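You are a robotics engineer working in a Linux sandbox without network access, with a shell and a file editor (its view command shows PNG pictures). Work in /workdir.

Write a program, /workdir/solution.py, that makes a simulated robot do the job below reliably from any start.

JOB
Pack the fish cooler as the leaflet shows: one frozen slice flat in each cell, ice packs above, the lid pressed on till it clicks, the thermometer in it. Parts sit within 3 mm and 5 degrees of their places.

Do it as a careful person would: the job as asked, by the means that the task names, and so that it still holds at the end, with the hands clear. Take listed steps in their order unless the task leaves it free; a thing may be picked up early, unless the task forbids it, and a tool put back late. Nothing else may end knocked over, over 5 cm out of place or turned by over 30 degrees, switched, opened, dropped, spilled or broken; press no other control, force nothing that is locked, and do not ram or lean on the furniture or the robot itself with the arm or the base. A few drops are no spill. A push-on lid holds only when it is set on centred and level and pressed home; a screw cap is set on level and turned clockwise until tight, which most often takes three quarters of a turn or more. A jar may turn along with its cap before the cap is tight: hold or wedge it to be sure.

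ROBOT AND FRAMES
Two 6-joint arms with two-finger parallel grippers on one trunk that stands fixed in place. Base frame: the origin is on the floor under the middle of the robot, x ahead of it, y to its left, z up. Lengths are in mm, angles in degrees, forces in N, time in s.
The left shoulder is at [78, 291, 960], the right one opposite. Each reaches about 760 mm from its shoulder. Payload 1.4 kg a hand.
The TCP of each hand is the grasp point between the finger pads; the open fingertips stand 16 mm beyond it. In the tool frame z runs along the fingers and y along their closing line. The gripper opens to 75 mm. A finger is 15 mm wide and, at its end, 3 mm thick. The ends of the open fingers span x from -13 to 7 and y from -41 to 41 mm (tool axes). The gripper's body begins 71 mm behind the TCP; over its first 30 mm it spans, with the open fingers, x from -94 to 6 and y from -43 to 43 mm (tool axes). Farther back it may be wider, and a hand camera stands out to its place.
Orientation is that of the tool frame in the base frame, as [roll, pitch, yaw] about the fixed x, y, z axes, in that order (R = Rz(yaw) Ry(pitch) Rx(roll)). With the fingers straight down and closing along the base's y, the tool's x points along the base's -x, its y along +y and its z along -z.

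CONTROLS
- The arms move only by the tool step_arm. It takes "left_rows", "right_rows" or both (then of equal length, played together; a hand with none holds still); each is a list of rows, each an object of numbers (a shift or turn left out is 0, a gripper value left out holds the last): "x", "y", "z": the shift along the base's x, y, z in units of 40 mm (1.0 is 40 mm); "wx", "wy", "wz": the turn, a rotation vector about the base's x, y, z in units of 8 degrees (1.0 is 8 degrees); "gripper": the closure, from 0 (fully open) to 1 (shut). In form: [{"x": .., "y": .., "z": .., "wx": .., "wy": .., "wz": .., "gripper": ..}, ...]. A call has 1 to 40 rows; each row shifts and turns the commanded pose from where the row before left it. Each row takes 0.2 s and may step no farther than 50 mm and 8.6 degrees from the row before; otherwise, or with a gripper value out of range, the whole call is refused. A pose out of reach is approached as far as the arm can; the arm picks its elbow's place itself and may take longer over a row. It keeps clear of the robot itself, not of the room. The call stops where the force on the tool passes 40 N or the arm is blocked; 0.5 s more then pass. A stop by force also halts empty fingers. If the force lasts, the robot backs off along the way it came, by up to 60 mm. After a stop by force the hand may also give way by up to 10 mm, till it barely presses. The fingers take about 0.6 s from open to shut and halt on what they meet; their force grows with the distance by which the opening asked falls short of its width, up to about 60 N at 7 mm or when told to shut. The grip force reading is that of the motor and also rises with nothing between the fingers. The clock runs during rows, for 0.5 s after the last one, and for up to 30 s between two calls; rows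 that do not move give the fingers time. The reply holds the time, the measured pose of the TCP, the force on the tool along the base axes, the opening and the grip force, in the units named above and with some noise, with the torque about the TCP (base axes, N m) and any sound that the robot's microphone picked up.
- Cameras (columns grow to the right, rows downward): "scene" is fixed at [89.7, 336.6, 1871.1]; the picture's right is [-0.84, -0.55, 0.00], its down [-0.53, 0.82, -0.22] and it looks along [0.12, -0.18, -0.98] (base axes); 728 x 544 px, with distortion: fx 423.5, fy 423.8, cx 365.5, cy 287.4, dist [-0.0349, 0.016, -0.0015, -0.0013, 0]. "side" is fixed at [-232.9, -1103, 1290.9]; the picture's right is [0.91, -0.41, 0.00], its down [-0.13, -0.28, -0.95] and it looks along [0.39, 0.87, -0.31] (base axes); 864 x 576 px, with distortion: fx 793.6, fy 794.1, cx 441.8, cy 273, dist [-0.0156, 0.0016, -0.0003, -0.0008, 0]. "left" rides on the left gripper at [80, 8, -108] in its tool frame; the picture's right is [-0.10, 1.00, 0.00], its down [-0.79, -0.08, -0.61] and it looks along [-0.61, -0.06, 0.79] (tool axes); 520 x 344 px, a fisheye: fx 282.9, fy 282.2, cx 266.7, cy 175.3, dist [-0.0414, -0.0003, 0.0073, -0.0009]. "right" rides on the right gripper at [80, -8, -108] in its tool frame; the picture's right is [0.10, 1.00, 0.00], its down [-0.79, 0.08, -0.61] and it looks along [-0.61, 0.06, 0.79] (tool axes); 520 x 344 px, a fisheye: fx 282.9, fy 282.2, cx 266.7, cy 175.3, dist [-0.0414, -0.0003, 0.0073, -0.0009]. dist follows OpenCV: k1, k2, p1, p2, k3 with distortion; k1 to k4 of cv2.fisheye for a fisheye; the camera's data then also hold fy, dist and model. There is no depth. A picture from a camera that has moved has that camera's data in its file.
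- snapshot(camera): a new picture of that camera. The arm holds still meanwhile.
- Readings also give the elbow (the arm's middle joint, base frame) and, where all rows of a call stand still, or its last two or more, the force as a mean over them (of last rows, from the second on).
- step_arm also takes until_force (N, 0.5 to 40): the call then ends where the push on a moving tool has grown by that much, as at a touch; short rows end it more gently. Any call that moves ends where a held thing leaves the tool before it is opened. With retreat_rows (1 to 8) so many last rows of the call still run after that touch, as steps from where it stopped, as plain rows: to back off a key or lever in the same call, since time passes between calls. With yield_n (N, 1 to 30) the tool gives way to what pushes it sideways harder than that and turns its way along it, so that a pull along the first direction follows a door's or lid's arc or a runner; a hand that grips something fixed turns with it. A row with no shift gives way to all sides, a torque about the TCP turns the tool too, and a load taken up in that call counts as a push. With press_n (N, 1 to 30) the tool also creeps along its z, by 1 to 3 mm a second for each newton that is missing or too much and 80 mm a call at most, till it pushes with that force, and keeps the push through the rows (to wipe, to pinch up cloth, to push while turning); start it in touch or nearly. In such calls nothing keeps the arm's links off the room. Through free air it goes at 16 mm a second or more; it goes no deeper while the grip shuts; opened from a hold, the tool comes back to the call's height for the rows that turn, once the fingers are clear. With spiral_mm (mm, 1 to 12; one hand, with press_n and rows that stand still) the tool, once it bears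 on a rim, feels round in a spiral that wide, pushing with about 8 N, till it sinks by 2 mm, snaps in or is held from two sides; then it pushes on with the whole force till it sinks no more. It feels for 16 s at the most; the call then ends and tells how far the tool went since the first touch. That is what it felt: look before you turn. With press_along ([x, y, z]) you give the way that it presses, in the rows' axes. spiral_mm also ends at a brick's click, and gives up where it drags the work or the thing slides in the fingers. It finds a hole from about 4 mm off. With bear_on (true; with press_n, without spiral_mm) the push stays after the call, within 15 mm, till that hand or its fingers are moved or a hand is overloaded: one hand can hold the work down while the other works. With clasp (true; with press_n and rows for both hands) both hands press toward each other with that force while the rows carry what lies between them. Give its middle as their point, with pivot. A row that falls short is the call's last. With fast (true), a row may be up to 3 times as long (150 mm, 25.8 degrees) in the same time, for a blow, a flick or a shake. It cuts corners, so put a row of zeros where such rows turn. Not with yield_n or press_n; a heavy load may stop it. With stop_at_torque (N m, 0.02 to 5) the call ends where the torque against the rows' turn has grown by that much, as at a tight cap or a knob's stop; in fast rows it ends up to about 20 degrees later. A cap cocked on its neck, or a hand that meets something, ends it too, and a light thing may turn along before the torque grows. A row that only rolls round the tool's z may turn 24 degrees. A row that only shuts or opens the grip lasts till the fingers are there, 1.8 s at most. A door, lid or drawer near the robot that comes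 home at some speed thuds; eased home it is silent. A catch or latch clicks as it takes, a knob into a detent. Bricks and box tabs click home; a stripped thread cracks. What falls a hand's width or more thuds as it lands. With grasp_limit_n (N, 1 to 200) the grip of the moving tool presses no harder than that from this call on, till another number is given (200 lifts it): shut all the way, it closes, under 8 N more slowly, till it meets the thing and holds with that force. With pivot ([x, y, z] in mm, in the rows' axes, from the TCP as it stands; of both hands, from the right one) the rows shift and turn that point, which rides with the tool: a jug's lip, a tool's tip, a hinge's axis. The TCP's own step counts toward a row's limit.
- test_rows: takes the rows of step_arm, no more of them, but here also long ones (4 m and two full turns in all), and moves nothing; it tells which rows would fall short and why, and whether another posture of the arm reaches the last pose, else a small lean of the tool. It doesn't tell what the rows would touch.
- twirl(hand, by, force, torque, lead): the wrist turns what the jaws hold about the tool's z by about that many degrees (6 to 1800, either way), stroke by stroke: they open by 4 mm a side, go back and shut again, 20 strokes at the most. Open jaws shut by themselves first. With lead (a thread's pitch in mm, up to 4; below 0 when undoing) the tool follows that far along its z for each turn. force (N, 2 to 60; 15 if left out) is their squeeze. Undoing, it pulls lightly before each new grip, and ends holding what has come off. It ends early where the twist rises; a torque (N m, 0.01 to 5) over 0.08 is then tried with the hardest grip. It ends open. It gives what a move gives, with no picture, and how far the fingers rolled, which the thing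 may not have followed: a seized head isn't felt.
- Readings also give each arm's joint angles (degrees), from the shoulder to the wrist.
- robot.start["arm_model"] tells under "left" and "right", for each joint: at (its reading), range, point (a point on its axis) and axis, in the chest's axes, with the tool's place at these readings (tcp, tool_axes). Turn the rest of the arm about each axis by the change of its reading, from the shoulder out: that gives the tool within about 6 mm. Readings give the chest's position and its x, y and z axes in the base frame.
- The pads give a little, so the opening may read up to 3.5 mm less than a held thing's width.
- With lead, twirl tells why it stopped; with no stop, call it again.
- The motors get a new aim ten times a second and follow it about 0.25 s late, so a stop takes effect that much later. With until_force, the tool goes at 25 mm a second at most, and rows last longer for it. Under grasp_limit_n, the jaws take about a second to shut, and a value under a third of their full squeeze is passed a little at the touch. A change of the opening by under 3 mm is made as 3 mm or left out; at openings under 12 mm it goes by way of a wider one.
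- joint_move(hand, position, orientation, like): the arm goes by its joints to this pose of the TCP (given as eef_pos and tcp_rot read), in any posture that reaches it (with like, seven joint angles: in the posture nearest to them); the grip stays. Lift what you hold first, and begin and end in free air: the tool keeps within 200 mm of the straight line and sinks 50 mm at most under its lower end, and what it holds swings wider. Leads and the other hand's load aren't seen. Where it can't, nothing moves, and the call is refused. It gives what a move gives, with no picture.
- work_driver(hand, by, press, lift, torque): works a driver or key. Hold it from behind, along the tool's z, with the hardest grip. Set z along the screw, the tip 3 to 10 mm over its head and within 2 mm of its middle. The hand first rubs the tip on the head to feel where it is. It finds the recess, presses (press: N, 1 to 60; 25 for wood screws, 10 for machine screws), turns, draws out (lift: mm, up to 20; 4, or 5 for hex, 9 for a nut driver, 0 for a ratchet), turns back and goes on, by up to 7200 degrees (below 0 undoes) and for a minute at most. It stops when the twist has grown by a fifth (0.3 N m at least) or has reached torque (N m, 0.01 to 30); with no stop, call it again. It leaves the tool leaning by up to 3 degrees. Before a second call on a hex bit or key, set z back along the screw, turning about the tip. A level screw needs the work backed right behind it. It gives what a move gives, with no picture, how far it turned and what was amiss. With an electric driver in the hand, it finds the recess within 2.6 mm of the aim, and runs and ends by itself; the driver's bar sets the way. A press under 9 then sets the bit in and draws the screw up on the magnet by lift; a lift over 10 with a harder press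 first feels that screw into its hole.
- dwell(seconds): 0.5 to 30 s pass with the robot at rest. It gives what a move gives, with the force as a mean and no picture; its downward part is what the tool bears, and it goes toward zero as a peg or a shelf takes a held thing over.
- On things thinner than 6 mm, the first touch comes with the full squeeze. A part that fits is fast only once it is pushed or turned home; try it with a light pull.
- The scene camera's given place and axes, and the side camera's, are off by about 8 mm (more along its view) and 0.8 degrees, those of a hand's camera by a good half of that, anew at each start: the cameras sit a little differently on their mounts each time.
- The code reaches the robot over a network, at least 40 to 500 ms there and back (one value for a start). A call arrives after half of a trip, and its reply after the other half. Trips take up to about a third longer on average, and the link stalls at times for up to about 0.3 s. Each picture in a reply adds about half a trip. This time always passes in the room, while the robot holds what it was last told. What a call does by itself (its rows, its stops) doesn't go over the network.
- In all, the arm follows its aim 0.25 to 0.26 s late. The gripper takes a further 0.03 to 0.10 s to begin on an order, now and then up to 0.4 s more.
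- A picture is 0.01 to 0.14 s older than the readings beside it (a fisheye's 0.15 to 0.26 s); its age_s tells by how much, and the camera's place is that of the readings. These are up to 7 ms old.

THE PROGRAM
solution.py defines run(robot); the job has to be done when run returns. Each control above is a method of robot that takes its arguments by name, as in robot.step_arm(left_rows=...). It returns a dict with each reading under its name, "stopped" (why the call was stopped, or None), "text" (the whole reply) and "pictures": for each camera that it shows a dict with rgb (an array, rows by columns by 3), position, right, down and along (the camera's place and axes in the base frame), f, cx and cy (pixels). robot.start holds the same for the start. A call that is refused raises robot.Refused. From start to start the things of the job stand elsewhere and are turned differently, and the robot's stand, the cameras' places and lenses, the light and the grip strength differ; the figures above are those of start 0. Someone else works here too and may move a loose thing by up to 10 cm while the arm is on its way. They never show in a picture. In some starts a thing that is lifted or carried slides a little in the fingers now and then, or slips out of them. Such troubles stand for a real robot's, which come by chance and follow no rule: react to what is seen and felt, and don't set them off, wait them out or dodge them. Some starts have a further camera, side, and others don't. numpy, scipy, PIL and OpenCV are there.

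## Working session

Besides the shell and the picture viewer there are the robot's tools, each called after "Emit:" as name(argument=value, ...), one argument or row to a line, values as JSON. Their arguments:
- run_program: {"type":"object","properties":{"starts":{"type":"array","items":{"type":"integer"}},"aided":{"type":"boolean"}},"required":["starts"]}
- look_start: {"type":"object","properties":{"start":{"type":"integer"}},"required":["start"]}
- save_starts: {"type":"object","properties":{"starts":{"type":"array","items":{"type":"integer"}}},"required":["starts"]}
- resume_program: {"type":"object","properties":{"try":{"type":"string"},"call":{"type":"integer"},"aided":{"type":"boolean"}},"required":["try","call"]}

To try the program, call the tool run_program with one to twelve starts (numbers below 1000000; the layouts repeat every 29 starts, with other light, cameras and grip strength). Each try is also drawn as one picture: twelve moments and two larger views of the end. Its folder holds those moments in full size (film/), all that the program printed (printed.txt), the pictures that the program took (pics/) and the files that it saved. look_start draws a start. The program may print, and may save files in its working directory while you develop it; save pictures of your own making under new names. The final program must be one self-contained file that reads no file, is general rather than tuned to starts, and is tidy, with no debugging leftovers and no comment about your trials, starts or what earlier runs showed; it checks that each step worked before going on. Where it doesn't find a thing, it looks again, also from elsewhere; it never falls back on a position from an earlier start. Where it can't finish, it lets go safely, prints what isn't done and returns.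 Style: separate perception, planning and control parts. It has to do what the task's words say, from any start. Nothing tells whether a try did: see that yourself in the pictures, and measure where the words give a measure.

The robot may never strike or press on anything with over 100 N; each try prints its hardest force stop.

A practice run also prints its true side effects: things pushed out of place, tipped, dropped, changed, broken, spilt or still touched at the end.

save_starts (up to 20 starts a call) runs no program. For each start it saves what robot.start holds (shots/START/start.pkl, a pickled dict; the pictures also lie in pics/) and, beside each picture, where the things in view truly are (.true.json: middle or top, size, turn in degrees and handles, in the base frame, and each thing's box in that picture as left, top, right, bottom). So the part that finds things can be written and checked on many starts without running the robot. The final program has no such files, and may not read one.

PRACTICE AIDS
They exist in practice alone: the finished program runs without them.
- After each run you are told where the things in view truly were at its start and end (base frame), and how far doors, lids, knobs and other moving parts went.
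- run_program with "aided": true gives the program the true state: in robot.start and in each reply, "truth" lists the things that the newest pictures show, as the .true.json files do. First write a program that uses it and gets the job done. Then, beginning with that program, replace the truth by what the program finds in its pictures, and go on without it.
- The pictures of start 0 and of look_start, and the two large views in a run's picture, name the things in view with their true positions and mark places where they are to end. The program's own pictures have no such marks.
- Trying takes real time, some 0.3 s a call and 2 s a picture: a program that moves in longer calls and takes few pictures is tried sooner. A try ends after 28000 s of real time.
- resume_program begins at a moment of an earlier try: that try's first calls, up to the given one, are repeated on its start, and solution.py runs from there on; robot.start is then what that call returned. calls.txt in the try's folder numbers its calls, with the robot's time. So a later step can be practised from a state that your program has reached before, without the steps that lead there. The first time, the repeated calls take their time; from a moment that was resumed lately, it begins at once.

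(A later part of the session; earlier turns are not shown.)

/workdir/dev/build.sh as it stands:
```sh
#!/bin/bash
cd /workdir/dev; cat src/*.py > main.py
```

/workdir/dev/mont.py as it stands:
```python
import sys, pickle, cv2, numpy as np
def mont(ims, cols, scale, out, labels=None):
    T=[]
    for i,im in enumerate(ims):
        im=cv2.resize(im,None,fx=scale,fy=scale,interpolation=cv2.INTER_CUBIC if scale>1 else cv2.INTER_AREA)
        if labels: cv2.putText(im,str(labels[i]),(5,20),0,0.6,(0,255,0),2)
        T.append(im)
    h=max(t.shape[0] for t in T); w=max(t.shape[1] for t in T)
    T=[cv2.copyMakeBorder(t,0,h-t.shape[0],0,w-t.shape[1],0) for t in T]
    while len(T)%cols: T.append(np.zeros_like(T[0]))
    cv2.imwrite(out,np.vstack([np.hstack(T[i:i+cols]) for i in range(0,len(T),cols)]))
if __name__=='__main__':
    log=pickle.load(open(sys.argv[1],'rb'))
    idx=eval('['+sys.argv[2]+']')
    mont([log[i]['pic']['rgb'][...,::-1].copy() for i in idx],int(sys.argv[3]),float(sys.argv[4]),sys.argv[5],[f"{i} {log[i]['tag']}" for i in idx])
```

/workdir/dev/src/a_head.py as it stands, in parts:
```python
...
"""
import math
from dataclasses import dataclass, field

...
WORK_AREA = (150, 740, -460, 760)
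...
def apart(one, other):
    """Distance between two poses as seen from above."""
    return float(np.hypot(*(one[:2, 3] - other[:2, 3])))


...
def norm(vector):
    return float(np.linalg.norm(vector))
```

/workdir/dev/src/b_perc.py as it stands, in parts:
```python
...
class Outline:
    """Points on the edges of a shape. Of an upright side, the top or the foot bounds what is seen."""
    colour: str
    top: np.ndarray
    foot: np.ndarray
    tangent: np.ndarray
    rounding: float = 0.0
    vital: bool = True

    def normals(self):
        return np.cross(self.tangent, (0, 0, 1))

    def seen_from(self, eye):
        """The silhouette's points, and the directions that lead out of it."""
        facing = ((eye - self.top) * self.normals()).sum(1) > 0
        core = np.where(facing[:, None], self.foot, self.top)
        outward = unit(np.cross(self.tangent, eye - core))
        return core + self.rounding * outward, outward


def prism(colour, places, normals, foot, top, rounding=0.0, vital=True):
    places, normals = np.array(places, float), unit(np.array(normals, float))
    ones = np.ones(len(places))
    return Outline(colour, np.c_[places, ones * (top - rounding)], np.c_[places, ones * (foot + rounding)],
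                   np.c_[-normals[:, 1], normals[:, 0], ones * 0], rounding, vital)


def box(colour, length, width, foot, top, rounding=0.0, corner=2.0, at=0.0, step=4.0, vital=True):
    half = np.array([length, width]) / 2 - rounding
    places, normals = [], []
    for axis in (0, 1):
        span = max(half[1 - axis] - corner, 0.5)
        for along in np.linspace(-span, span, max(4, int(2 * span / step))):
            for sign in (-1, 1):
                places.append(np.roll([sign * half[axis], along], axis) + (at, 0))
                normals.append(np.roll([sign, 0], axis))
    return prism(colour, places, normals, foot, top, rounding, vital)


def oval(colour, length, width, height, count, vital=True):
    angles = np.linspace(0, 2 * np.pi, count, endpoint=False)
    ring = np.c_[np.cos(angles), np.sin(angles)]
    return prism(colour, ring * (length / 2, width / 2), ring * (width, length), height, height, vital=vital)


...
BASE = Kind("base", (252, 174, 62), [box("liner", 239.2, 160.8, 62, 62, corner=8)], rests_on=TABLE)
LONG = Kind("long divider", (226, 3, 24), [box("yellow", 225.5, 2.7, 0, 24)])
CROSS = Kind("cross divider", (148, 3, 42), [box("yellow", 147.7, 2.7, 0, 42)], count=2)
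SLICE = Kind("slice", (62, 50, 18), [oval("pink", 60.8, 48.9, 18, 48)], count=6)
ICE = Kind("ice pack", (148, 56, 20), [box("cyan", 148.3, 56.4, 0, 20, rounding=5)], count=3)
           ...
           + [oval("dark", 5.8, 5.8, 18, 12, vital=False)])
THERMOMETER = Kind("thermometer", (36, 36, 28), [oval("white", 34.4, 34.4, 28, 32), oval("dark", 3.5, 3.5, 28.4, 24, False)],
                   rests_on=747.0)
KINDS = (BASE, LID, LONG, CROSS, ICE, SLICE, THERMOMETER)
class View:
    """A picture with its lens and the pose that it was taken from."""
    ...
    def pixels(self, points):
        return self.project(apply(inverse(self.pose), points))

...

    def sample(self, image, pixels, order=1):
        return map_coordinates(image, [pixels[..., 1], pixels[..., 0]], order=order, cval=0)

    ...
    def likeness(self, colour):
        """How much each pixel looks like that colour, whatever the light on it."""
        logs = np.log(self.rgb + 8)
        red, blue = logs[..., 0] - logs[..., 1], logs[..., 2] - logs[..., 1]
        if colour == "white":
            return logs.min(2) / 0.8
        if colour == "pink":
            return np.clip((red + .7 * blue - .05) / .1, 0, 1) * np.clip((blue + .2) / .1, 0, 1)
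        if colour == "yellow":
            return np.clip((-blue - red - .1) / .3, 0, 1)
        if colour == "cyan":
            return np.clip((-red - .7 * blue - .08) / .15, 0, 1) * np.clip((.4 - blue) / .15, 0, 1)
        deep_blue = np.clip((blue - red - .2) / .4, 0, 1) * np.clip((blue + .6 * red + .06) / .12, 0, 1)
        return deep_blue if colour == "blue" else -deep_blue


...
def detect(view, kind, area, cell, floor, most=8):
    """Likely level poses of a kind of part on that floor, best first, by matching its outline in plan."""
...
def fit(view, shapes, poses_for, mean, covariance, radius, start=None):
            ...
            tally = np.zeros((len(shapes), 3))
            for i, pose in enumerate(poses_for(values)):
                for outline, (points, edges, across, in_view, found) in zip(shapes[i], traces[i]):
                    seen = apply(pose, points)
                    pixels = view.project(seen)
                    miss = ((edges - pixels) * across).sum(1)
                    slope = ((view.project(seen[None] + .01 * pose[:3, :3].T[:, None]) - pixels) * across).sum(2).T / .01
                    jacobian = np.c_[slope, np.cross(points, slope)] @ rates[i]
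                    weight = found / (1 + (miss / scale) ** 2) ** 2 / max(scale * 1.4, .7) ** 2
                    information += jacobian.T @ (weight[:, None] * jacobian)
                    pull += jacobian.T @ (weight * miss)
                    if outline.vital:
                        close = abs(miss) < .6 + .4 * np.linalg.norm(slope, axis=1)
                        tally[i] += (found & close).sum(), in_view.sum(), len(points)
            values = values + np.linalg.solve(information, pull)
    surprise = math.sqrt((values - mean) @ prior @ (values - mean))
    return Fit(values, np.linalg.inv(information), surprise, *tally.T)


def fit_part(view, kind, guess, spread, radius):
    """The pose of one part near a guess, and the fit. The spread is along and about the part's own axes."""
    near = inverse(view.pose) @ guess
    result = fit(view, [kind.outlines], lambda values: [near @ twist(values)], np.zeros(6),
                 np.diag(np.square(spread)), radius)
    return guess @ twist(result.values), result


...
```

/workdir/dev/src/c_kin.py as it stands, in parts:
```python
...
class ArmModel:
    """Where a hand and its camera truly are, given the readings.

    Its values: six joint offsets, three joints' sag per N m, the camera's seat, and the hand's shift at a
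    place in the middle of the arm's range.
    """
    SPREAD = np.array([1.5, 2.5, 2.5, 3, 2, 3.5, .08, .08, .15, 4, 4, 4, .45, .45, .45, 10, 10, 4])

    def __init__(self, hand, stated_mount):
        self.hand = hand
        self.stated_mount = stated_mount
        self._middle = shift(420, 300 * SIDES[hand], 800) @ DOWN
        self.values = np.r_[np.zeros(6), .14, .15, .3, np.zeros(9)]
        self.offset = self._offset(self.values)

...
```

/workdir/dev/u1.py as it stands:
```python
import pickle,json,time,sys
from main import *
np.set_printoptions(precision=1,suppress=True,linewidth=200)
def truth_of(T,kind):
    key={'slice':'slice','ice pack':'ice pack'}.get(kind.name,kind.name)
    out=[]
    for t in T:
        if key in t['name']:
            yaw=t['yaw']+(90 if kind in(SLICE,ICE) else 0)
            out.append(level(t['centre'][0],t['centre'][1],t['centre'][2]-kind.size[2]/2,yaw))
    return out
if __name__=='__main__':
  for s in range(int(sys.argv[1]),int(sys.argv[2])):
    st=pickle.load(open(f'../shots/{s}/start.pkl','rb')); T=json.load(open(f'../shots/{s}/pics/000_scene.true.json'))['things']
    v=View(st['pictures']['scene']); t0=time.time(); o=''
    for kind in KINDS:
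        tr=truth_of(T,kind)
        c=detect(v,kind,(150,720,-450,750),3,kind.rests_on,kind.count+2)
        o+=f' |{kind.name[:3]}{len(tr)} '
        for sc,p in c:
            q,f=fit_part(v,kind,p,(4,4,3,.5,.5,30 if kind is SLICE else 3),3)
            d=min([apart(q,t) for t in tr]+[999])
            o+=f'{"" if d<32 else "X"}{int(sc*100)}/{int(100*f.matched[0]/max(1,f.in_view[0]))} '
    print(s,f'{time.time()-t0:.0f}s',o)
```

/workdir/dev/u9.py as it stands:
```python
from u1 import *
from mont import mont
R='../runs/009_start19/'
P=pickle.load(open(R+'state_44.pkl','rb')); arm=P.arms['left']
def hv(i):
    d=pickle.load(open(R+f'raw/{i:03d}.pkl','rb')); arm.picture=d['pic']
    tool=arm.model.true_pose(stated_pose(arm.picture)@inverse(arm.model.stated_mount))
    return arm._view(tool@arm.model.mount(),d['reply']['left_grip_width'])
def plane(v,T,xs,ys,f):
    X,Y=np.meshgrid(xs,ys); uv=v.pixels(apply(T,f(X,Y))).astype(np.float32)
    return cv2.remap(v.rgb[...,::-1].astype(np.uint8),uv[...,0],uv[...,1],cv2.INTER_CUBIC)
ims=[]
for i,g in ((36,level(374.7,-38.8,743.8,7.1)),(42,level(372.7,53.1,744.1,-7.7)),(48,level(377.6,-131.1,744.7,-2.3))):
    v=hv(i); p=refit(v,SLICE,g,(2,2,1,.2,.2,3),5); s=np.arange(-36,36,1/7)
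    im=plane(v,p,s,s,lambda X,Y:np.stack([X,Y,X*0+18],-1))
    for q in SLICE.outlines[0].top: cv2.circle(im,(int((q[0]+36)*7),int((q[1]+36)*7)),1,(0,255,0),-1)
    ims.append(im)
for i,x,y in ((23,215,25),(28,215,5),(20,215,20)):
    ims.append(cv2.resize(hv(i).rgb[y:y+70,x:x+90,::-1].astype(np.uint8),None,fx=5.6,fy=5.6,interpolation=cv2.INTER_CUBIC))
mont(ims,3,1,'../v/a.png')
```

```bash
cd /workdir; cat runs/009_start19/log.txt | cut -c1-170 | tail -150
```

```text
[112/211s] PIC 28 left place
[112/211s]    load m25/29/78 s1.4 d [ 0.6 -1.2 -1.  -1.4 -1.  -0.2] w 2.6
[112/211s]    refit base m152/152/182 s1.9 (440.1 279.5 740.4 y92.4 l0.3) d[ 1.5 -0.6  0.7 -0.1 -0.1  0.1]
[115/214s]    settle 3 [-0.4 -0.2  0.3 -0.1  0.1 -0. ] lag -0.7
[128/228s]    lower 13 [ 0.   0.3  0.6 -0.2 -0.2  0.1] lag 1.4 F [0.1, 1.1, 0.5]
[133/233s]    PRESS False (426.6 240.1 793.1 y-177.5 l178.6)
[134/234s]    grip 14 -> 13.6 0.0
[136/238s]    grip 75 -> 75.1 0.1
[138/240s] PIC 29 left inspect
[138/240s]    refit base m164/164/182 s0.5 (439.4 279.3 740.4 y92.4 l0.2) d[-0.1  0.7 -0.1  0.1 -0.1 -0. ]
[138/240s]    refit cross divider m68/78/78 s0.6 (441.0 241.4 752.6 y2.6 l0.6) d[-0.1  0.6  0.2 -0.5  0.   0.2]
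[138/240s]    INSPECT [-0.1  0.6  0.2 -0.5  0.   0.2] 
[138/240s] MOVE ('cross divider', 'left', 'tilt', 0, 'cost', 0.5, '(299.5 617.5 744.0 y91.3 l0.0)', '->', '(38.5 0.0 12.0 y-90.0 l0.0)', 'seat')
[139/243s]    grip 22 -> 22.0 0.0
[141/246s] PIC 30 left pick
[141/246s]    refit cross divider m78/78/78 s1.7 (300.7 617.3 745.2 y91.5 l0.5) d[-0.2 -1.2  1.2  0.5 -0.   0.3]
[143/249s]    settle 1 [ 0.  -0.5  0.1 -0.2  0.2 -0.2] lag 0.9
[144/249s] PIC 31 left pick
[144/249s]    refit cross divider m74/78/78 s1.1 (299.6 617.7 745.2 y91.7 l0.4) d[ 0.4  1.   0.  -0.1 -0.   0.2]
[146/251s]    settle 2 [ 0.8  0.1  0.9  0.3 -0.   0. ] lag -0.9
[150/255s]    lower 4 [-0.3  0.8  1.5  0.1 -0.4  0. ] lag -1.1 F [-1.2, -0.1, 1.3]
[150/255s]    settle 0 [-0.3  0.8  1.5  0.1 -0.4  0. ] lag -1.1
[151/257s]    grip 0 -> 2.3 34.3
[154/264s] PIC 32 left place
[154/264s]    load m18/27/78 s1.0 d [ 1.6 -0.2  0.4 -0.1 -0.6  0. ] w 2.3
[154/264s]    refit base m180/180/182 s1.3 (440.1 280.5 740.1 y92.4 l0.3) d[ 1.2 -0.7 -0.2 -0.2 -0.4 -0. ]
[157/268s]    lower 2 [ 0.3 -0.3  0.8 -0.1  0.1 -0.2] lag 2.5 F [-0.6, -0.2, -0.2]
[157/268s]    settle 0 [ 0.3 -0.3  0.8 -0.1  0.1 -0.2] lag 2.5
[158/268s] PIC 33 left place
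[158/268s]    load m19/27/78 s0.6 d [ 0.  -0.2 -0.1 -0.3 -0.1 -0.1] w 2.3
[158/268s]    refit base m151/151/182 s0.6 (440.2 279.9 740.3 y92.4 l0.2) d[-0.6 -0.1  0.2 -0.   0.1  0. ]
[164/275s]    settle 6 [ 0.3  0.1  1.1 -0.1 -0.  -0.1] lag -4.3
[182/293s]    lower 18 [-0.8 -0.8 -1.   0.   0.1 -0. ] lag 10.9 F [-0.3, 0.2, 6.4]
[186/298s]    PRESS False (419.9 317.8 793.3 y-177.5 l179.3)
[187/299s]    grip 13 -> 13.3 0.1
[189/303s]    grip 75 -> 74.8 0.1
[191/304s] PIC 34 left inspect
[191/304s]    refit base m162/162/182 s0.4 (439.7 281.4 740.3 y92.6 l0.2) d[ 1.5  0.4 -0.1  0.1 -0.   0.2]
[191/304s]    refit cross divider m73/78/78 s1.1 (436.2 319.4 753.6 y2.6 l0.5) d[-1.7 -0.3  1.2  0.2 -0.3 -0.1]
[191/304s]    INSPECT [-1.7 -0.3  1.2  0.2 -0.3 -0.1] 
[191/304s] STATE 191 slice
[191/304s] MOVE ('slice', 'left', 'tilt', 15, 'cost', 0.1, '(373.8 -39.8 744.0 y5.6 l0.0)', '->', '(-77.0 -37.6 12.0 y-90.0 l0.0)', 'seat')
[192/306s]    grip 66 -> 66.4 0.1
[194/310s] PIC 35 left pick
[194/310s]    refit slice m47/48/48 s0.4 (374.5 -38.9 743.6 y6.6 l0.0) d[ 0.8  0.9 -0.4  0.   0.   1.1]
[196/312s]    settle 1 [-0.   1.1 -0.5  0.2  0.2  0. ] lag 3.2
[197/312s] PIC 36 left pick
[197/312s]    refit slice m44/48/48 s0.3 (374.7 -38.8 743.8 y7.1 l0.0) d[ 0.2  0.   0.1  0.  -0.   0.5]
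[198/314s]    settle 1 [ 0.7  0.2 -0.4  0.1  0.   0.3] lag 2.9
[201/317s]    lower 3 [-0.2 -0.6  0.5  0.1  0.  -0. ] lag 2.2 F [-0.2, 0.6, 0.5]
[201/317s]    settle 0 [-0.2 -0.6  0.5  0.1  0.  -0. ] lag 2.2
[202/319s]    grip 0 -> 49.0 16.1
[205/324s] PIC 37 left place
[205/324s]    load m25/31/48 s0.8 d [ 0.9 -0.   0.6 -0.   0.1  0. ] w 49.0
[205/324s]    refit base m137/137/182 s0.8 (440.0 280.1 739.8 y92.6 l0.0) d[-1.3 -0.3 -0.4  0.1  0.2 -0.1]
[209/329s]    lower 3 [-1.4  0.3  0.4 -0.   0.2  0. ] lag 0.5 F [0.8, 0.2, 0.6]
[212/332s]    settle 3 [-0.1  0.6  1.5  0.1  0.2  0. ] lag -5.1
[213/332s] PIC 38 left place
[213/332s]    load m27/31/48 s0.3 d [ 0.2 -0.1  0.1 -0.  -0.2 -0.2] w 49.0
[213/332s]    refit base m57/57/182 s1.1 (440.8 279.2 740.1 y92.3 l0.1) d[-0.9 -0.7  0.2 -0.1  0.1 -0.3]
[213/332s]    settle 0 [ 0.1 -0.4 -1.1 -0.   0.4 -0.1] lag -5.1
[217/337s]    lower 4 [ 0.9 -0.6  1.4  0.1 -0.1  0.2] lag 0.6 F [-3.0, 1.3, 0.3]
[219/339s]    settle 2 [ 0.6 -0.4  1.2 -0.1 -0.  -0.1] lag -1.3
[220/339s] PIC 39 left place
[220/339s]    load m27/31/48 s0.1 d [-0.1  0.  -0.   0.   0.1  0.1] w 49.0
[220/339s]    refit base m58/58/182 s0.5 (441.2 279.7 740.2 y92.2 l0.2) d[ 0.4 -0.4  0.1 -0.   0.  -0.1]
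[222/342s]    settle 2 [ 0.2 -0.6  0.2 -0.2  0.3 -0.1] lag -0.5
[227/347s]    lower 5 [-0.4 -0.4 -3.5 -0.2 -0.   0. ] lag 16.7 F [-1.3, 2.1, 9.1]
[228/353s]    grip 54 -> 49.9 0.0
[230/356s]    grip 75 -> 75.1 0.1
[232/358s] PIC 40 left inspect
[232/358s]    refit base m169/169/182 s2.0 (434.5 275.3 740.4 y92.8 l0.2) d[-4.1  6.8  0.2 -0.   0.1  0.6]
[232/358s]    refit slice m37/48/48 s3.1 (473.8 205.8 751.2 y5.2 l0.5) d[-1.8  5.7 -1.5 -0.3  0.   2.3]
[232/358s]    INSPECT [-1.8  5.7 -1.5 -0.3  0.   2.3] 
[232/358s] MOVE ('slice', 'left', 'tilt', 15, 'cost', 0.1, '(372.0 52.9 744.0 y-8.6 l0.0)', '->', '(0.0 -37.6 12.0 y-90.0 l0.0)', 'seat')
[233/360s]    grip 66 -> 66.1 0.2
[235/362s] PIC 41 left pick
[235/362s]    refit slice m47/48/48 s0.3 (371.5 52.2 743.8 y-8.7 l0.1) d[-0.4 -0.8 -0.2 -0.   0.1 -0.1]
[236/364s]    settle 0 [-0.9  0.6 -0.  -0.4  0.1  0. ] lag -0.8
[237/364s] PIC 42 left pick
[237/364s]    refit slice m43/48/48 s1.1 (372.7 53.1 744.1 y-7.7 l0.0) d[ 1.1  1.   0.3 -0.  -0.   1. ]
[239/366s]    settle 2 [ 0.  -0.6  0.2  0.1  0.1 -0. ] lag 0.5
[242/369s]    lower 3 [ 0.3  0.2 -0.2 -0.  -0.2  0.1] lag -0.1 F [0.0, 0.5, 0.9]
[242/369s]    settle 0 [ 0.3  0.2 -0.2 -0.  -0.2  0.1] lag -0.1
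[243/371s]    grip 0 -> 49.0 16.4
[246/377s] PIC 43 left place
[246/377s]    load m22/32/48 s0.6 d [-0.6  0.1 -0.1  0.1  0.5  0.7] w 49.0
[246/377s]    refit base m137/137/182 s0.7 (434.4 276.5 740.2 y93.0 l0.0) d[ 1.2  0.1 -0.2  0.1 -0.2  0.2]
[249/381s]    lower 2 [-1.   0.5  0.   0.2  0.3  0. ] lag 0.3 F [0.2, 0.3, 0.4]
[250/382s]    settle 1 [-0.5  0.   0.2 -0.1  0.2 -0. ] lag 0.1
[251/382s] PIC 44 left place
[251/382s]    load m24/32/48 s0.4 d [-0.2  0.1  0.2  0.1 -0.1  0.5] w 49.0
[251/382s]    refit base m88/89/182 s0.9 (435.4 276.9 740.3 y93.1 l0.1) d[ 0.4 -1.   0.1 -0.1 -0.1  0. ]
[257/388s]    settle 6 [-0.7  0.1  0.1 -0.1 -0.1  0. ] lag -3.0
[261/393s]    lower 4 [ 0.8 -0.6  2.   0.  -0.4 -0. ] lag 0.3 F [-0.8, 1.0, 0.8]
[261/393s]    settle 0 [ 0.8 -0.6  2.   0.  -0.4 -0. ] lag 0.3
[262/393s] PIC 45 left place
[262/393s]    load m28/32/48 s0.4 d [ 0.2  0.   0.   0.1 -0.3  0.6] w 49.0
[262/393s]    refit base m63/63/182 s0.8 (434.8 276.6 740.6 y93.1 l0.0) d[-0.2  0.5  0.3  0.1  0.   0.1]
[263/394s]    settle 1 [ 0.1 -0.2 -0.  -0.2 -0.1 -0.3] lag 0.2
[266/397s]    lower 3 [-1.   0.3 -0.3  0.1  0.3  0.2] lag 2.9 F [2.2, -1.5, 3.2]
[267/398s]    grip 54 -> 52.8 0.1
[269/402s]    grip 75 -> 75.1 0.0
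[271/404s] PIC 46 left inspect
[271/404s]    refit base m174/174/182 s0.4 (434.0 275.9 740.4 y92.9 l0.1) d[-0.7  0.8 -0.2  0.1  0.1 -0.2]
[271/404s]    refit slice m45/48/48 s0.4 (471.4 277.7 752.4 y1.1 l0.1) d[-0.2 -0.1  0.  -0.1 -0.1 -1.8]
[271/404s]    INSPECT [-0.2 -0.1  0.  -0.1 -0.1 -1.8] 
[271/404s] MOVE ('slice', 'left', 'tilt', 24, 'cost', np.float64(1.4), '(376.2 -132.5 744.0 y-2.3 l0.0)', '->', '(77.0 -37.6 12.0 y-90.0 l0.0)', 'seat')
[272/406s]    grip 66 -> 66.1 0.0
[274/409s] PIC 47 left pick
[274/409s]    refit slice m45/48/48 s0.2 (376.0 -132.3 744.2 y-1.8 l0.0) d[-0.3  0.2  0.2 -0.  -0.   0.6]
[276/412s]    settle 1 [-0.3 -0.4 -0.9  0.1 -0.1 -0.3] lag 3.3
[277/412s] PIC 48 left pick
[277/412s]    refit slice m48/48/48 s1.6 (377.6 -131.1 744.7 y-2.3 l0.1) d[ 1.6  1.3  0.5 -0.  -0.  -0.5]
[281/416s]    settle 4 [-0.1  0.1  0.9 -0.1 -0.1 -0.1] lag -3.1
[284/419s]    lower 3 [-0.4 -1.2  0.7 -0.2 -0.1 -0.1] lag 0.7 F [-4.0, 7.2, 0.6]
[285/420s]    settle 1 [ 0.9  0.1  0.3 -0.1 -0.1  0. ] lag 0.5
[286/422s]    grip 0 -> 49.0 16.4
[289/429s] PIC 49 left place
[289/429s]    load m23/33/48 s0.5 d [-0.1 -0.1  0.  -0.1 -0.5 -0.3] w 49.0
[289/429s]    refit base m157/157/182 s0.4 (434.4 277.3 740.5 y93.0 l0.1) d[ 1.4 -0.4  0.1 -0.  -0.   0.1]
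[292/434s]    lower 2 [ 1.  -0.5  1.9 -0.1 -0.3 -0.3] lag -1.2 F [-0.9, 0.1, -0.3]
[293/434s]    settle 1 [ 0.6 -0.5  1.7 -0.1 -0.1 -0.1] lag -2.6
[294/434s] PIC 50 left place
[294/434s] SETBACK the slice is not seen in the fingers
[294/434s] Traceback (most recent call last):
  File "/workdir/dev/hook.py", line 89, in go
    try: job(P)
         ~~~^^^
  File "solution.py", line 5, in <lambda>
    hook.go(robot,lambda P:P.pack())
                           ~~~~~~^^
  File "/workdir/dev/main.py", line 1193, in pack
    self.fill(kind, seats)
    ~~~~~~~~~^^^^^^^^^^^^^
  File "/workdir/dev/hook.py", line 23, in g
    r=f(*a,**k)
  File "/workdir/dev/main.py", line 1179, in fill
    self.place(arm, move)
    ~~~~~~~~~~^^^^^^^^^^^
  File "/workdir/dev/main.py", line 1135, in place
    self.sight_load(arm, view)
    ~~~~~~~~~~~~~~~^^^^^^^^^^^
  File "/workdir/dev/hook.py", line 23, in g
    r=f(*a,**k)
  File "/workdir/dev/main.py", line 1077, in sight_load
    raise Setback(f"the {load.kind.name} is not seen in the fingers")
main.Setback: the slice is not seen in the fingers

[294/434s] END cpu 41
```

```bash
cd /workdir/dev; python3 - <<'E'
import cv2,glob
from mont import mont
fs=['../runs/004_start0/pics/004_left.png','../runs/004_start0/pics/017_left.png']
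mont([cv2.imread(f) for f in fs],2,1.7,'../v/a.png')
E
python3 u9.py >/dev/null; cp ../v/a.png ../v/b.png; python3 - <<'E'
import cv2,glob,sys
sys.path.insert(0,'/workdir/dev')
from mont import mont
fs=['/workdir/runs/004_start0/pics/004_left.png','/workdir/runs/004_start0/pics/017_left.png']
mont([cv2.imread(f) for f in fs],2,1.7,'/workdir/v/a.png')
E
```

```text
(no output)
```

View /workdir/v/a.png

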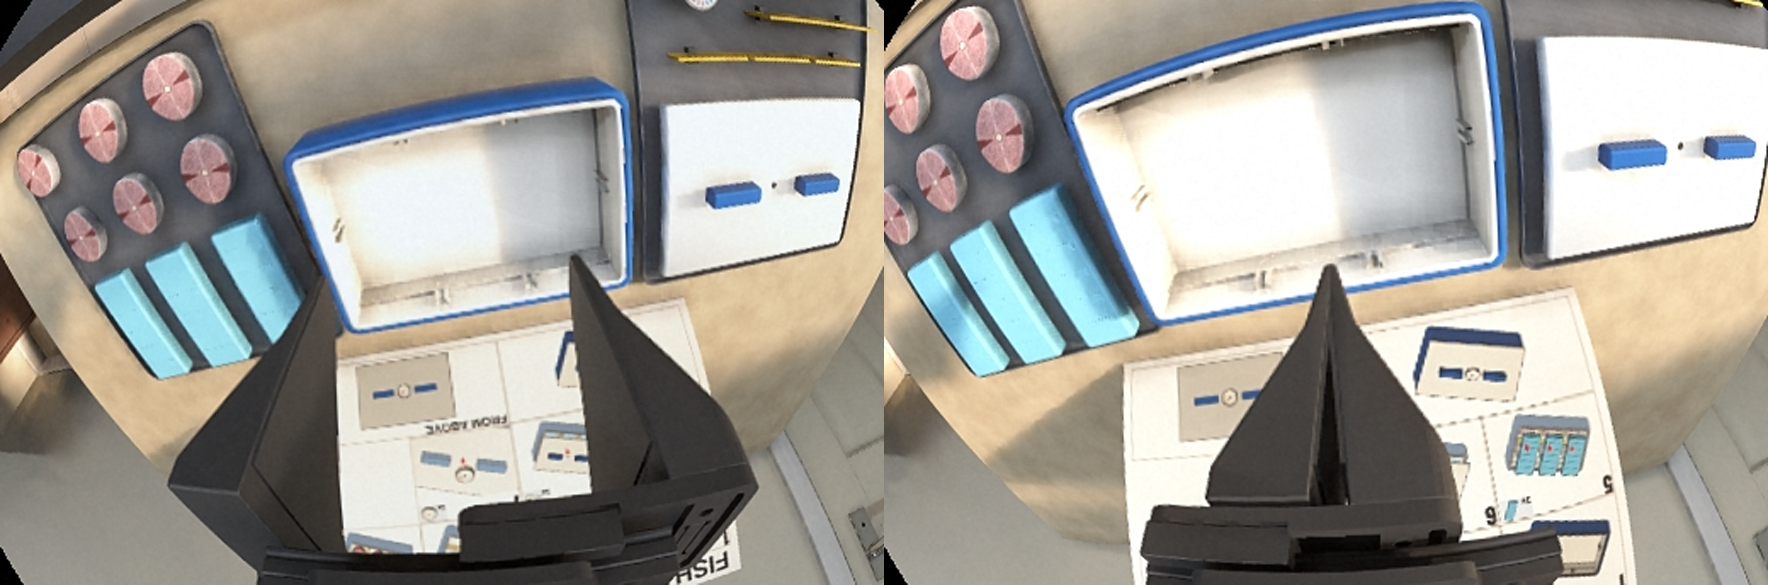

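View /workdir/v/b.png

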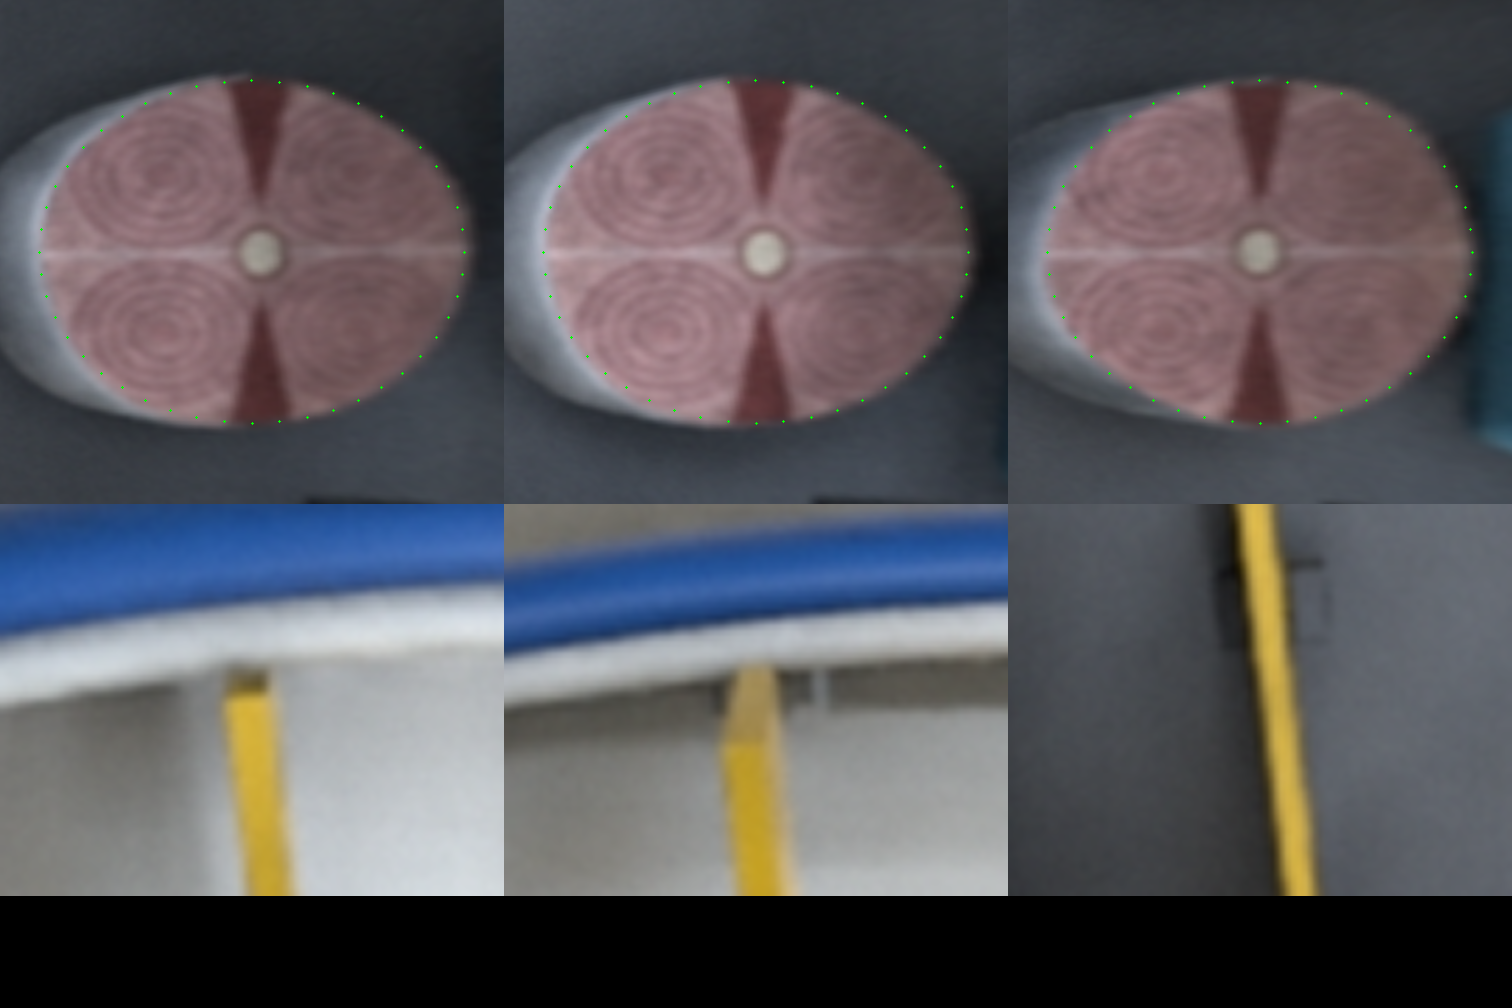

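```bash
cd /workdir/dev; python3 - <<'E'
import cv2,glob,sys
from mont import mont
fs=['060_left','064_left','066_left','070_left']
mont([cv2.imread(f'/workdir/runs/005_start0/pics/{f}.png') for f in fs],2,1.5,'/workdir/v/a.png')
E
```

```text
(no output)
```

View /workdir/v/a.png

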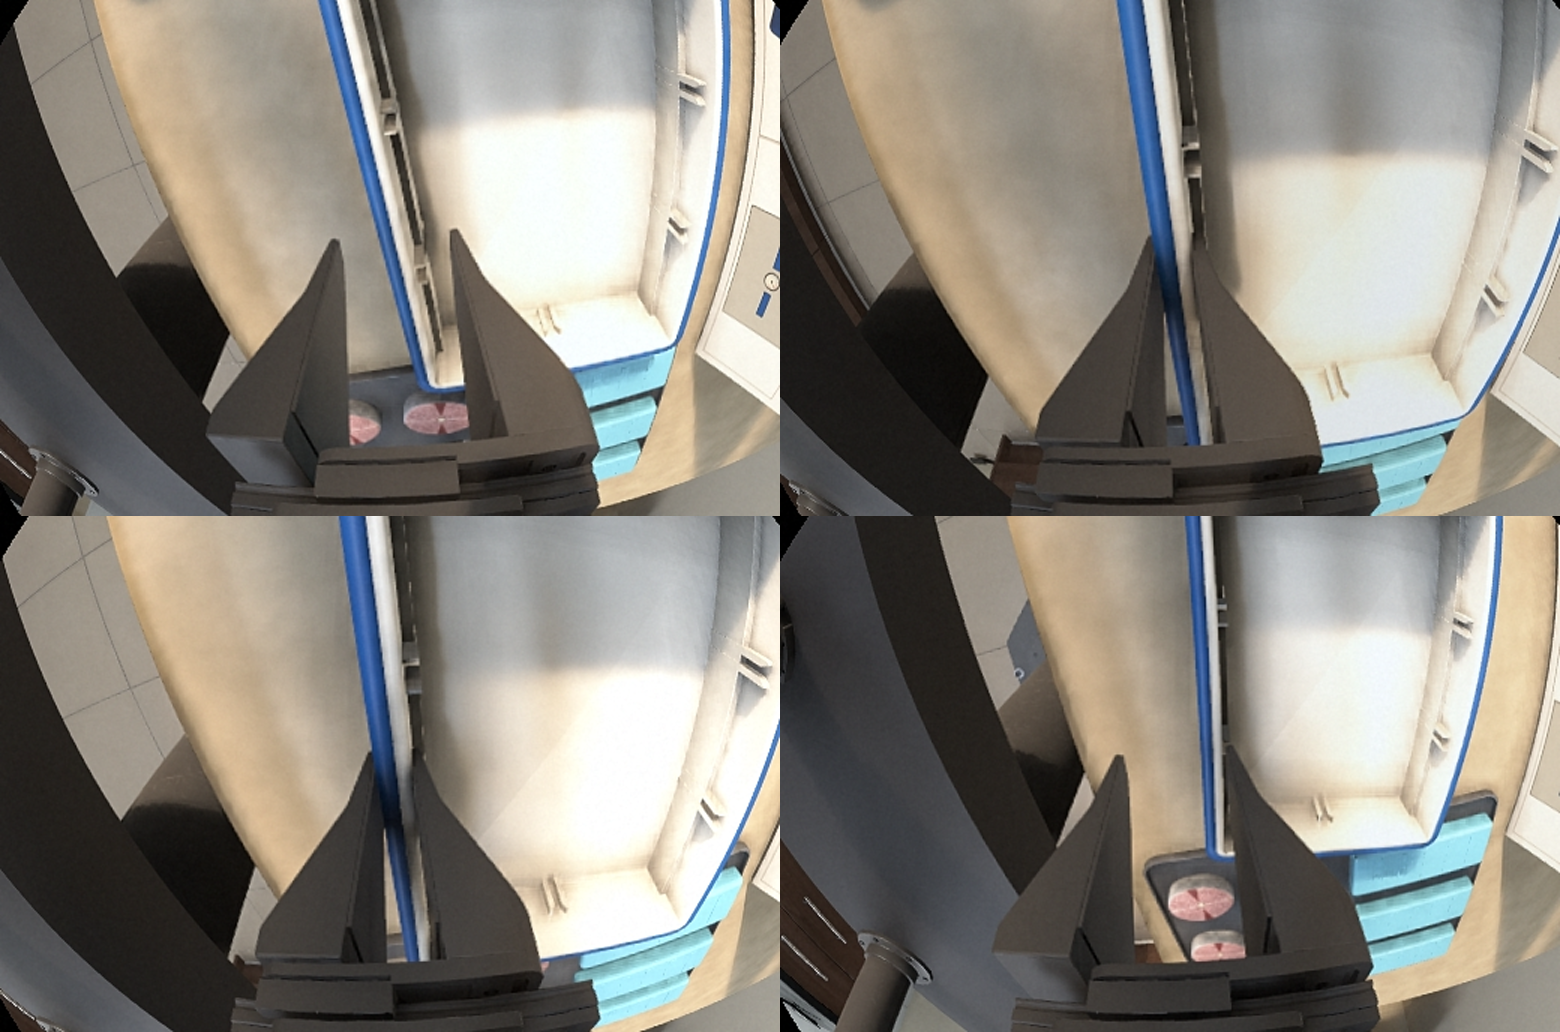

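```bash
cd /workdir/dev; python3 - <<'E'
import pickle
log=pickle.load(open('../runs/005_start0/log.pkl','rb'))
print([(i,e['tag']) for i,e in enumerate(log)])
E
```

```text
[(0, 'leaflet'), (1, 'leaflet'), (2, 'leaflet'), (3, 'leaflet'), (4, 'leaflet'), (5, 'base'), (6, 'base'), (7, 'base'), (8, 'base'), (9, 'base'), (10, 'lid'), (11, 'div'), (12, 'div'), (13, 'thermo'), (14, 'slices'), (15, 'slices'), (16, 'ice'), (17, 'grip'), (18, 'grip'), (19, 'grip'), (20, 'grip'), (21, 'wall'), (22, 'wall'), (23, 'wall'), (24, 'wall')]
```

```bash
cd /workdir/dev; python3 mont.py ../runs/005_start0/log.pkl 0,1,2,3 2 1.6 ../v/a.png
```

```text
(no output)
```

View /workdir/v/a.png

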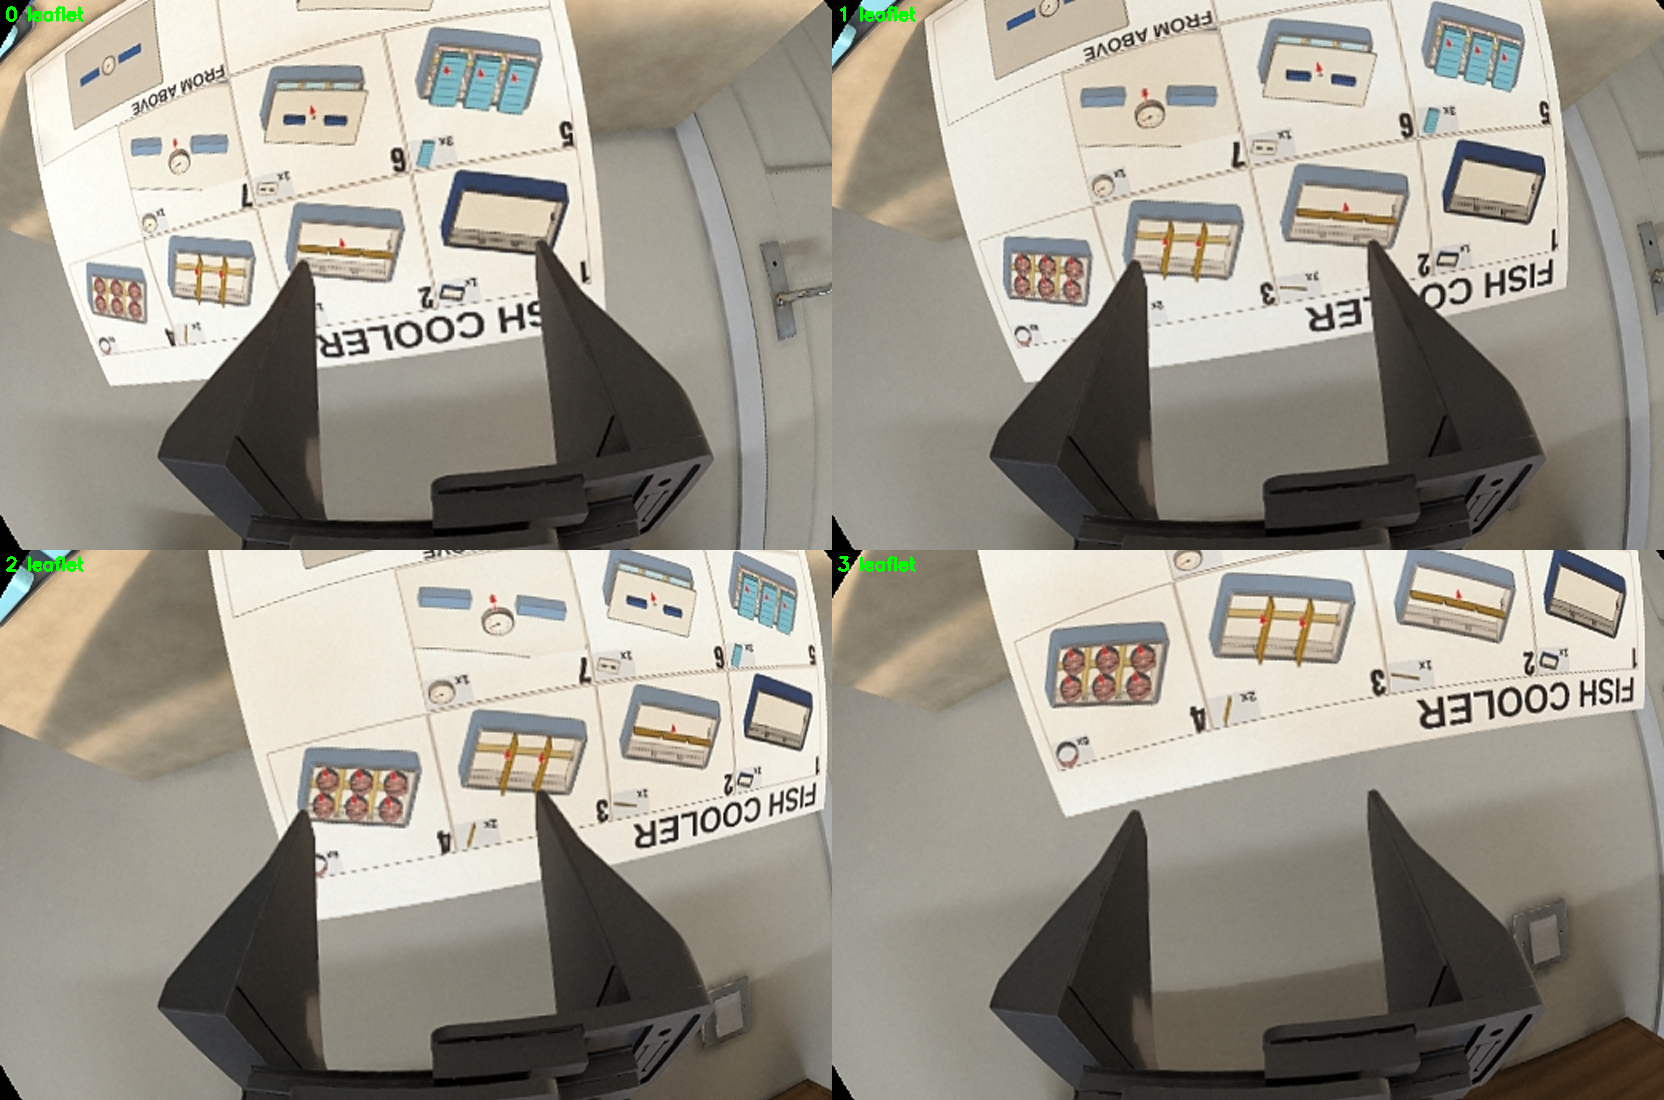

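```bash
cd /workdir/dev; python3 - <<'E'
import re
p='src/b_perc.py'; s=open(p).read()
s=s.replace('''    """Points on the edges of a shape. Of an upright side, the top or the foot bounds what is seen."""
    colour: str
    top: np.ndarray
    foot: np.ndarray
    tangent: np.ndarray
    rounding: float = 0.0
    vital: bool = True
''','''    """Points on the edges of a shape. Of an upright side, the top or the foot bounds what is seen.

    A vital outline has to show for the shape to count as seen. Slack is how far the true edge may be off it.
    """
    colour: str
    top: np.ndarray
    foot: np.ndarray
    tangent: np.ndarray
    rounding: float = 0.0
    vital: bool = True
    slack: float = 0.0
''')
s=s.replace('''def prism(colour, places, normals, foot, top, rounding=0.0, vital=True):''','''def prism(colour, places, normals, foot, top, rounding=0.0, **traits):''')
s=s.replace('''ones * 0], rounding, vital)''','''ones * 0], rounding, **traits)''')
s=s.replace('''corner=2.0, at=0.0, step=4.0, vital=True):''','''corner=2.0, at=0.0, step=4.0, **traits):''')
s=s.replace('''    return prism(colour, places, normals, foot, top, rounding, vital)


def oval(colour, length, width, height, count, vital=True):''','''    return prism(colour, places, normals, foot, top, rounding, **traits)


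def plate(length, height):
    """A divider on edge. Its ends count at the top only, as its lower corners are cut off."""
    outline = box("yellow", length, 2.7, 0, height)
    outline.foot[abs(outline.normals()[:, 0]) > .5, 2] = height
    return outline


def oval(colour, length, width, height, count, **traits):''')
s=s.replace('''height, height, vital=vital)
''','''height, height, **traits)


def dark_flesh():
    """The two dark wedges that cross a slice."""
    corners = [np.array([(a * (y - 6) * .23, b * y), (a, -.23 * b)])
               for a in (-1, 1) for b in (-1, 1) for y in (13, 15, 17, 19, 21)]
    return prism("dark", *np.swapaxes(corners, 0, 1), 18, 18, vital=False)
''')
s=s.replace('''[box("yellow", 225.5, 2.7, 0, 24)]''','''[plate(225.5, 24)]''').replace('''[box("yellow", 147.7, 2.7, 0, 42)]''','''[plate(147.7, 42)]''')
s=s.replace('''[oval("pink", 60.8, 48.9, 18, 48)], count=6)''','''[oval("pink", 60.8, 48.9, 18, 48, slack=.8), dark_flesh(),
                                     oval("white", 6.2, 6.2, 18, 16, vital=False)], count=6)''')
s=s.replace('''[oval("white", 34.4, 34.4, 28, 32), oval("dark", 3.5, 3.5, 28.4, 24, False)],
                   rests_on=747.0)''','''[oval("white", 34.4, 34.4, 28, 32, slack=.5),
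                                                 oval("dark", 3.5, 3.5, 28.4, 24, vital=False)], rests_on=747.0)''')
s=s.replace('''        deep_blue = np.clip((blue - red - .2) / .4, 0, 1) * np.clip((blue + .6 * red + .06) / .12, 0, 1)
        return deep_blue if colour == "blue" else -deep_blue''','''        if colour == "liner":
            return -np.clip((blue - red) / .3, 0, 2)
        return np.clip((blue - red - .2) / .4, 0, 1) * np.clip((blue + .6 * red + .06) / .12, 0, 1)''')
s=s.replace('''                    weight = found / (1 + (miss / scale) ** 2) ** 2 / max(scale * 1.4, .7) ** 2
''','''                    per_mm = np.linalg.norm(slope, axis=1)
                    width = np.hypot(scale, outline.slack * per_mm)
                    weight = found / (1 + (miss / width) ** 2) ** 2 / (1.4 * width) ** 2
''')
s=s.replace('''close = abs(miss) < .6 + .4 * np.linalg.norm(slope, axis=1)''','''close = abs(miss) < .6 + (.4 + outline.slack) * per_mm''')
s=s.replace('''    def sample(self, image, pixels, order=1):''','''    def confined(self, points):
        """This view, with only what shows through the opening that these points go round."""
        view = copy.copy(self)
        hull = cv2.convexHull(np.round(self.pixels(points)).astype(np.int32))
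        view.clear = self.clear * cv2.fillConvexPoly(np.zeros_like(self.clear), hull, 1)
        return view

    def sample(self, image, pixels, order=1):''')
open(p,'w').write(s)
p='src/a_head.py'; s=open(p).read()
s=s.replace("import math\nfrom dataclasses import dataclass, field","import copy\nimport math\nfrom dataclasses import dataclass")
open(p,'w').write(s)
p='src/c_kin.py'; s=open(p).read()
s=s.replace(".45, .45, .45, 10, 10, 4])",".45, .45, .45, 14, 14, 4])")
open(p,'w').write(s)
E
./build.sh; cat > w1.py <<'E'
from u1 import *
import glob
# scene detection scores of true / false candidates
from multiprocessing import Pool
def one(s):
    st=pickle.load(open(f'../shots/{s}/start.pkl','rb')); T=json.load(open(f'../shots/{s}/pics/000_scene.true.json'))['things']
    v=View(st['pictures']['scene']); o=''
    for kind in (BASE,):
        tr=truth_of(T,kind)
        for sc,p in detect(v,kind,WORK_AREA,3,kind.rests_on,3):
            q,f=fit_part(v,kind,p,(3,3,3,.2,.2,2),3)
            d=min([apart(q,t) for t in tr]+[999])
            o+=f' {"" if d<35 else "X"}{int(sc*100)}/{int(100*f.matched[0]/max(1,f.in_view[0]))}'
    return f'{s}:{o};'
print(' '.join(Pool(2).map(one,range(40))))
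E
OMP_NUM_THREADS=1 python3 w1.py
```

```text
0: 60/59; 1: 61/62; 2: 93/97 X75/0 X51/34; 3: 82/80 X57/0; 4: 73/71; 5: 94/100 X79/9 X52/17; 6: 98/100 X76/0 X54/39; 7: 98/100; 8: 96/100 X69/19 X54/45; 9: 98/100; 10: 66/65; 11: 97/100; 12: 98/100 X52/27; 13: 96/100 X68/4 X58/48; 14: 95/100; 15: 96/96 X72/0 X52/44; 16: 76/78; 17: 97/100; 18: X91/0 80/50; 19: 78/81 X67/18 X53/64; 20: 98/100; 21: 75/69 X57/0; 22: 97/100 X72/0 X50/34; 23: 96/100; 24: X67/0 62/59; 25: 97/100 X57/57; 26: 98/100; 27: X97/100 X54/0; 28: 94/79 X67/0; 29: 55/60; 30: 87/75 X55/34; 31: X76/0 66/54; 32: 96/100; 33:; 34: 98/100; 35: 97/100 X87/0 X61/66; 36: 62/58; 37: 79/81; 38: X75/0 X72/56 66/54; 39: X56/50 X55/0;
```

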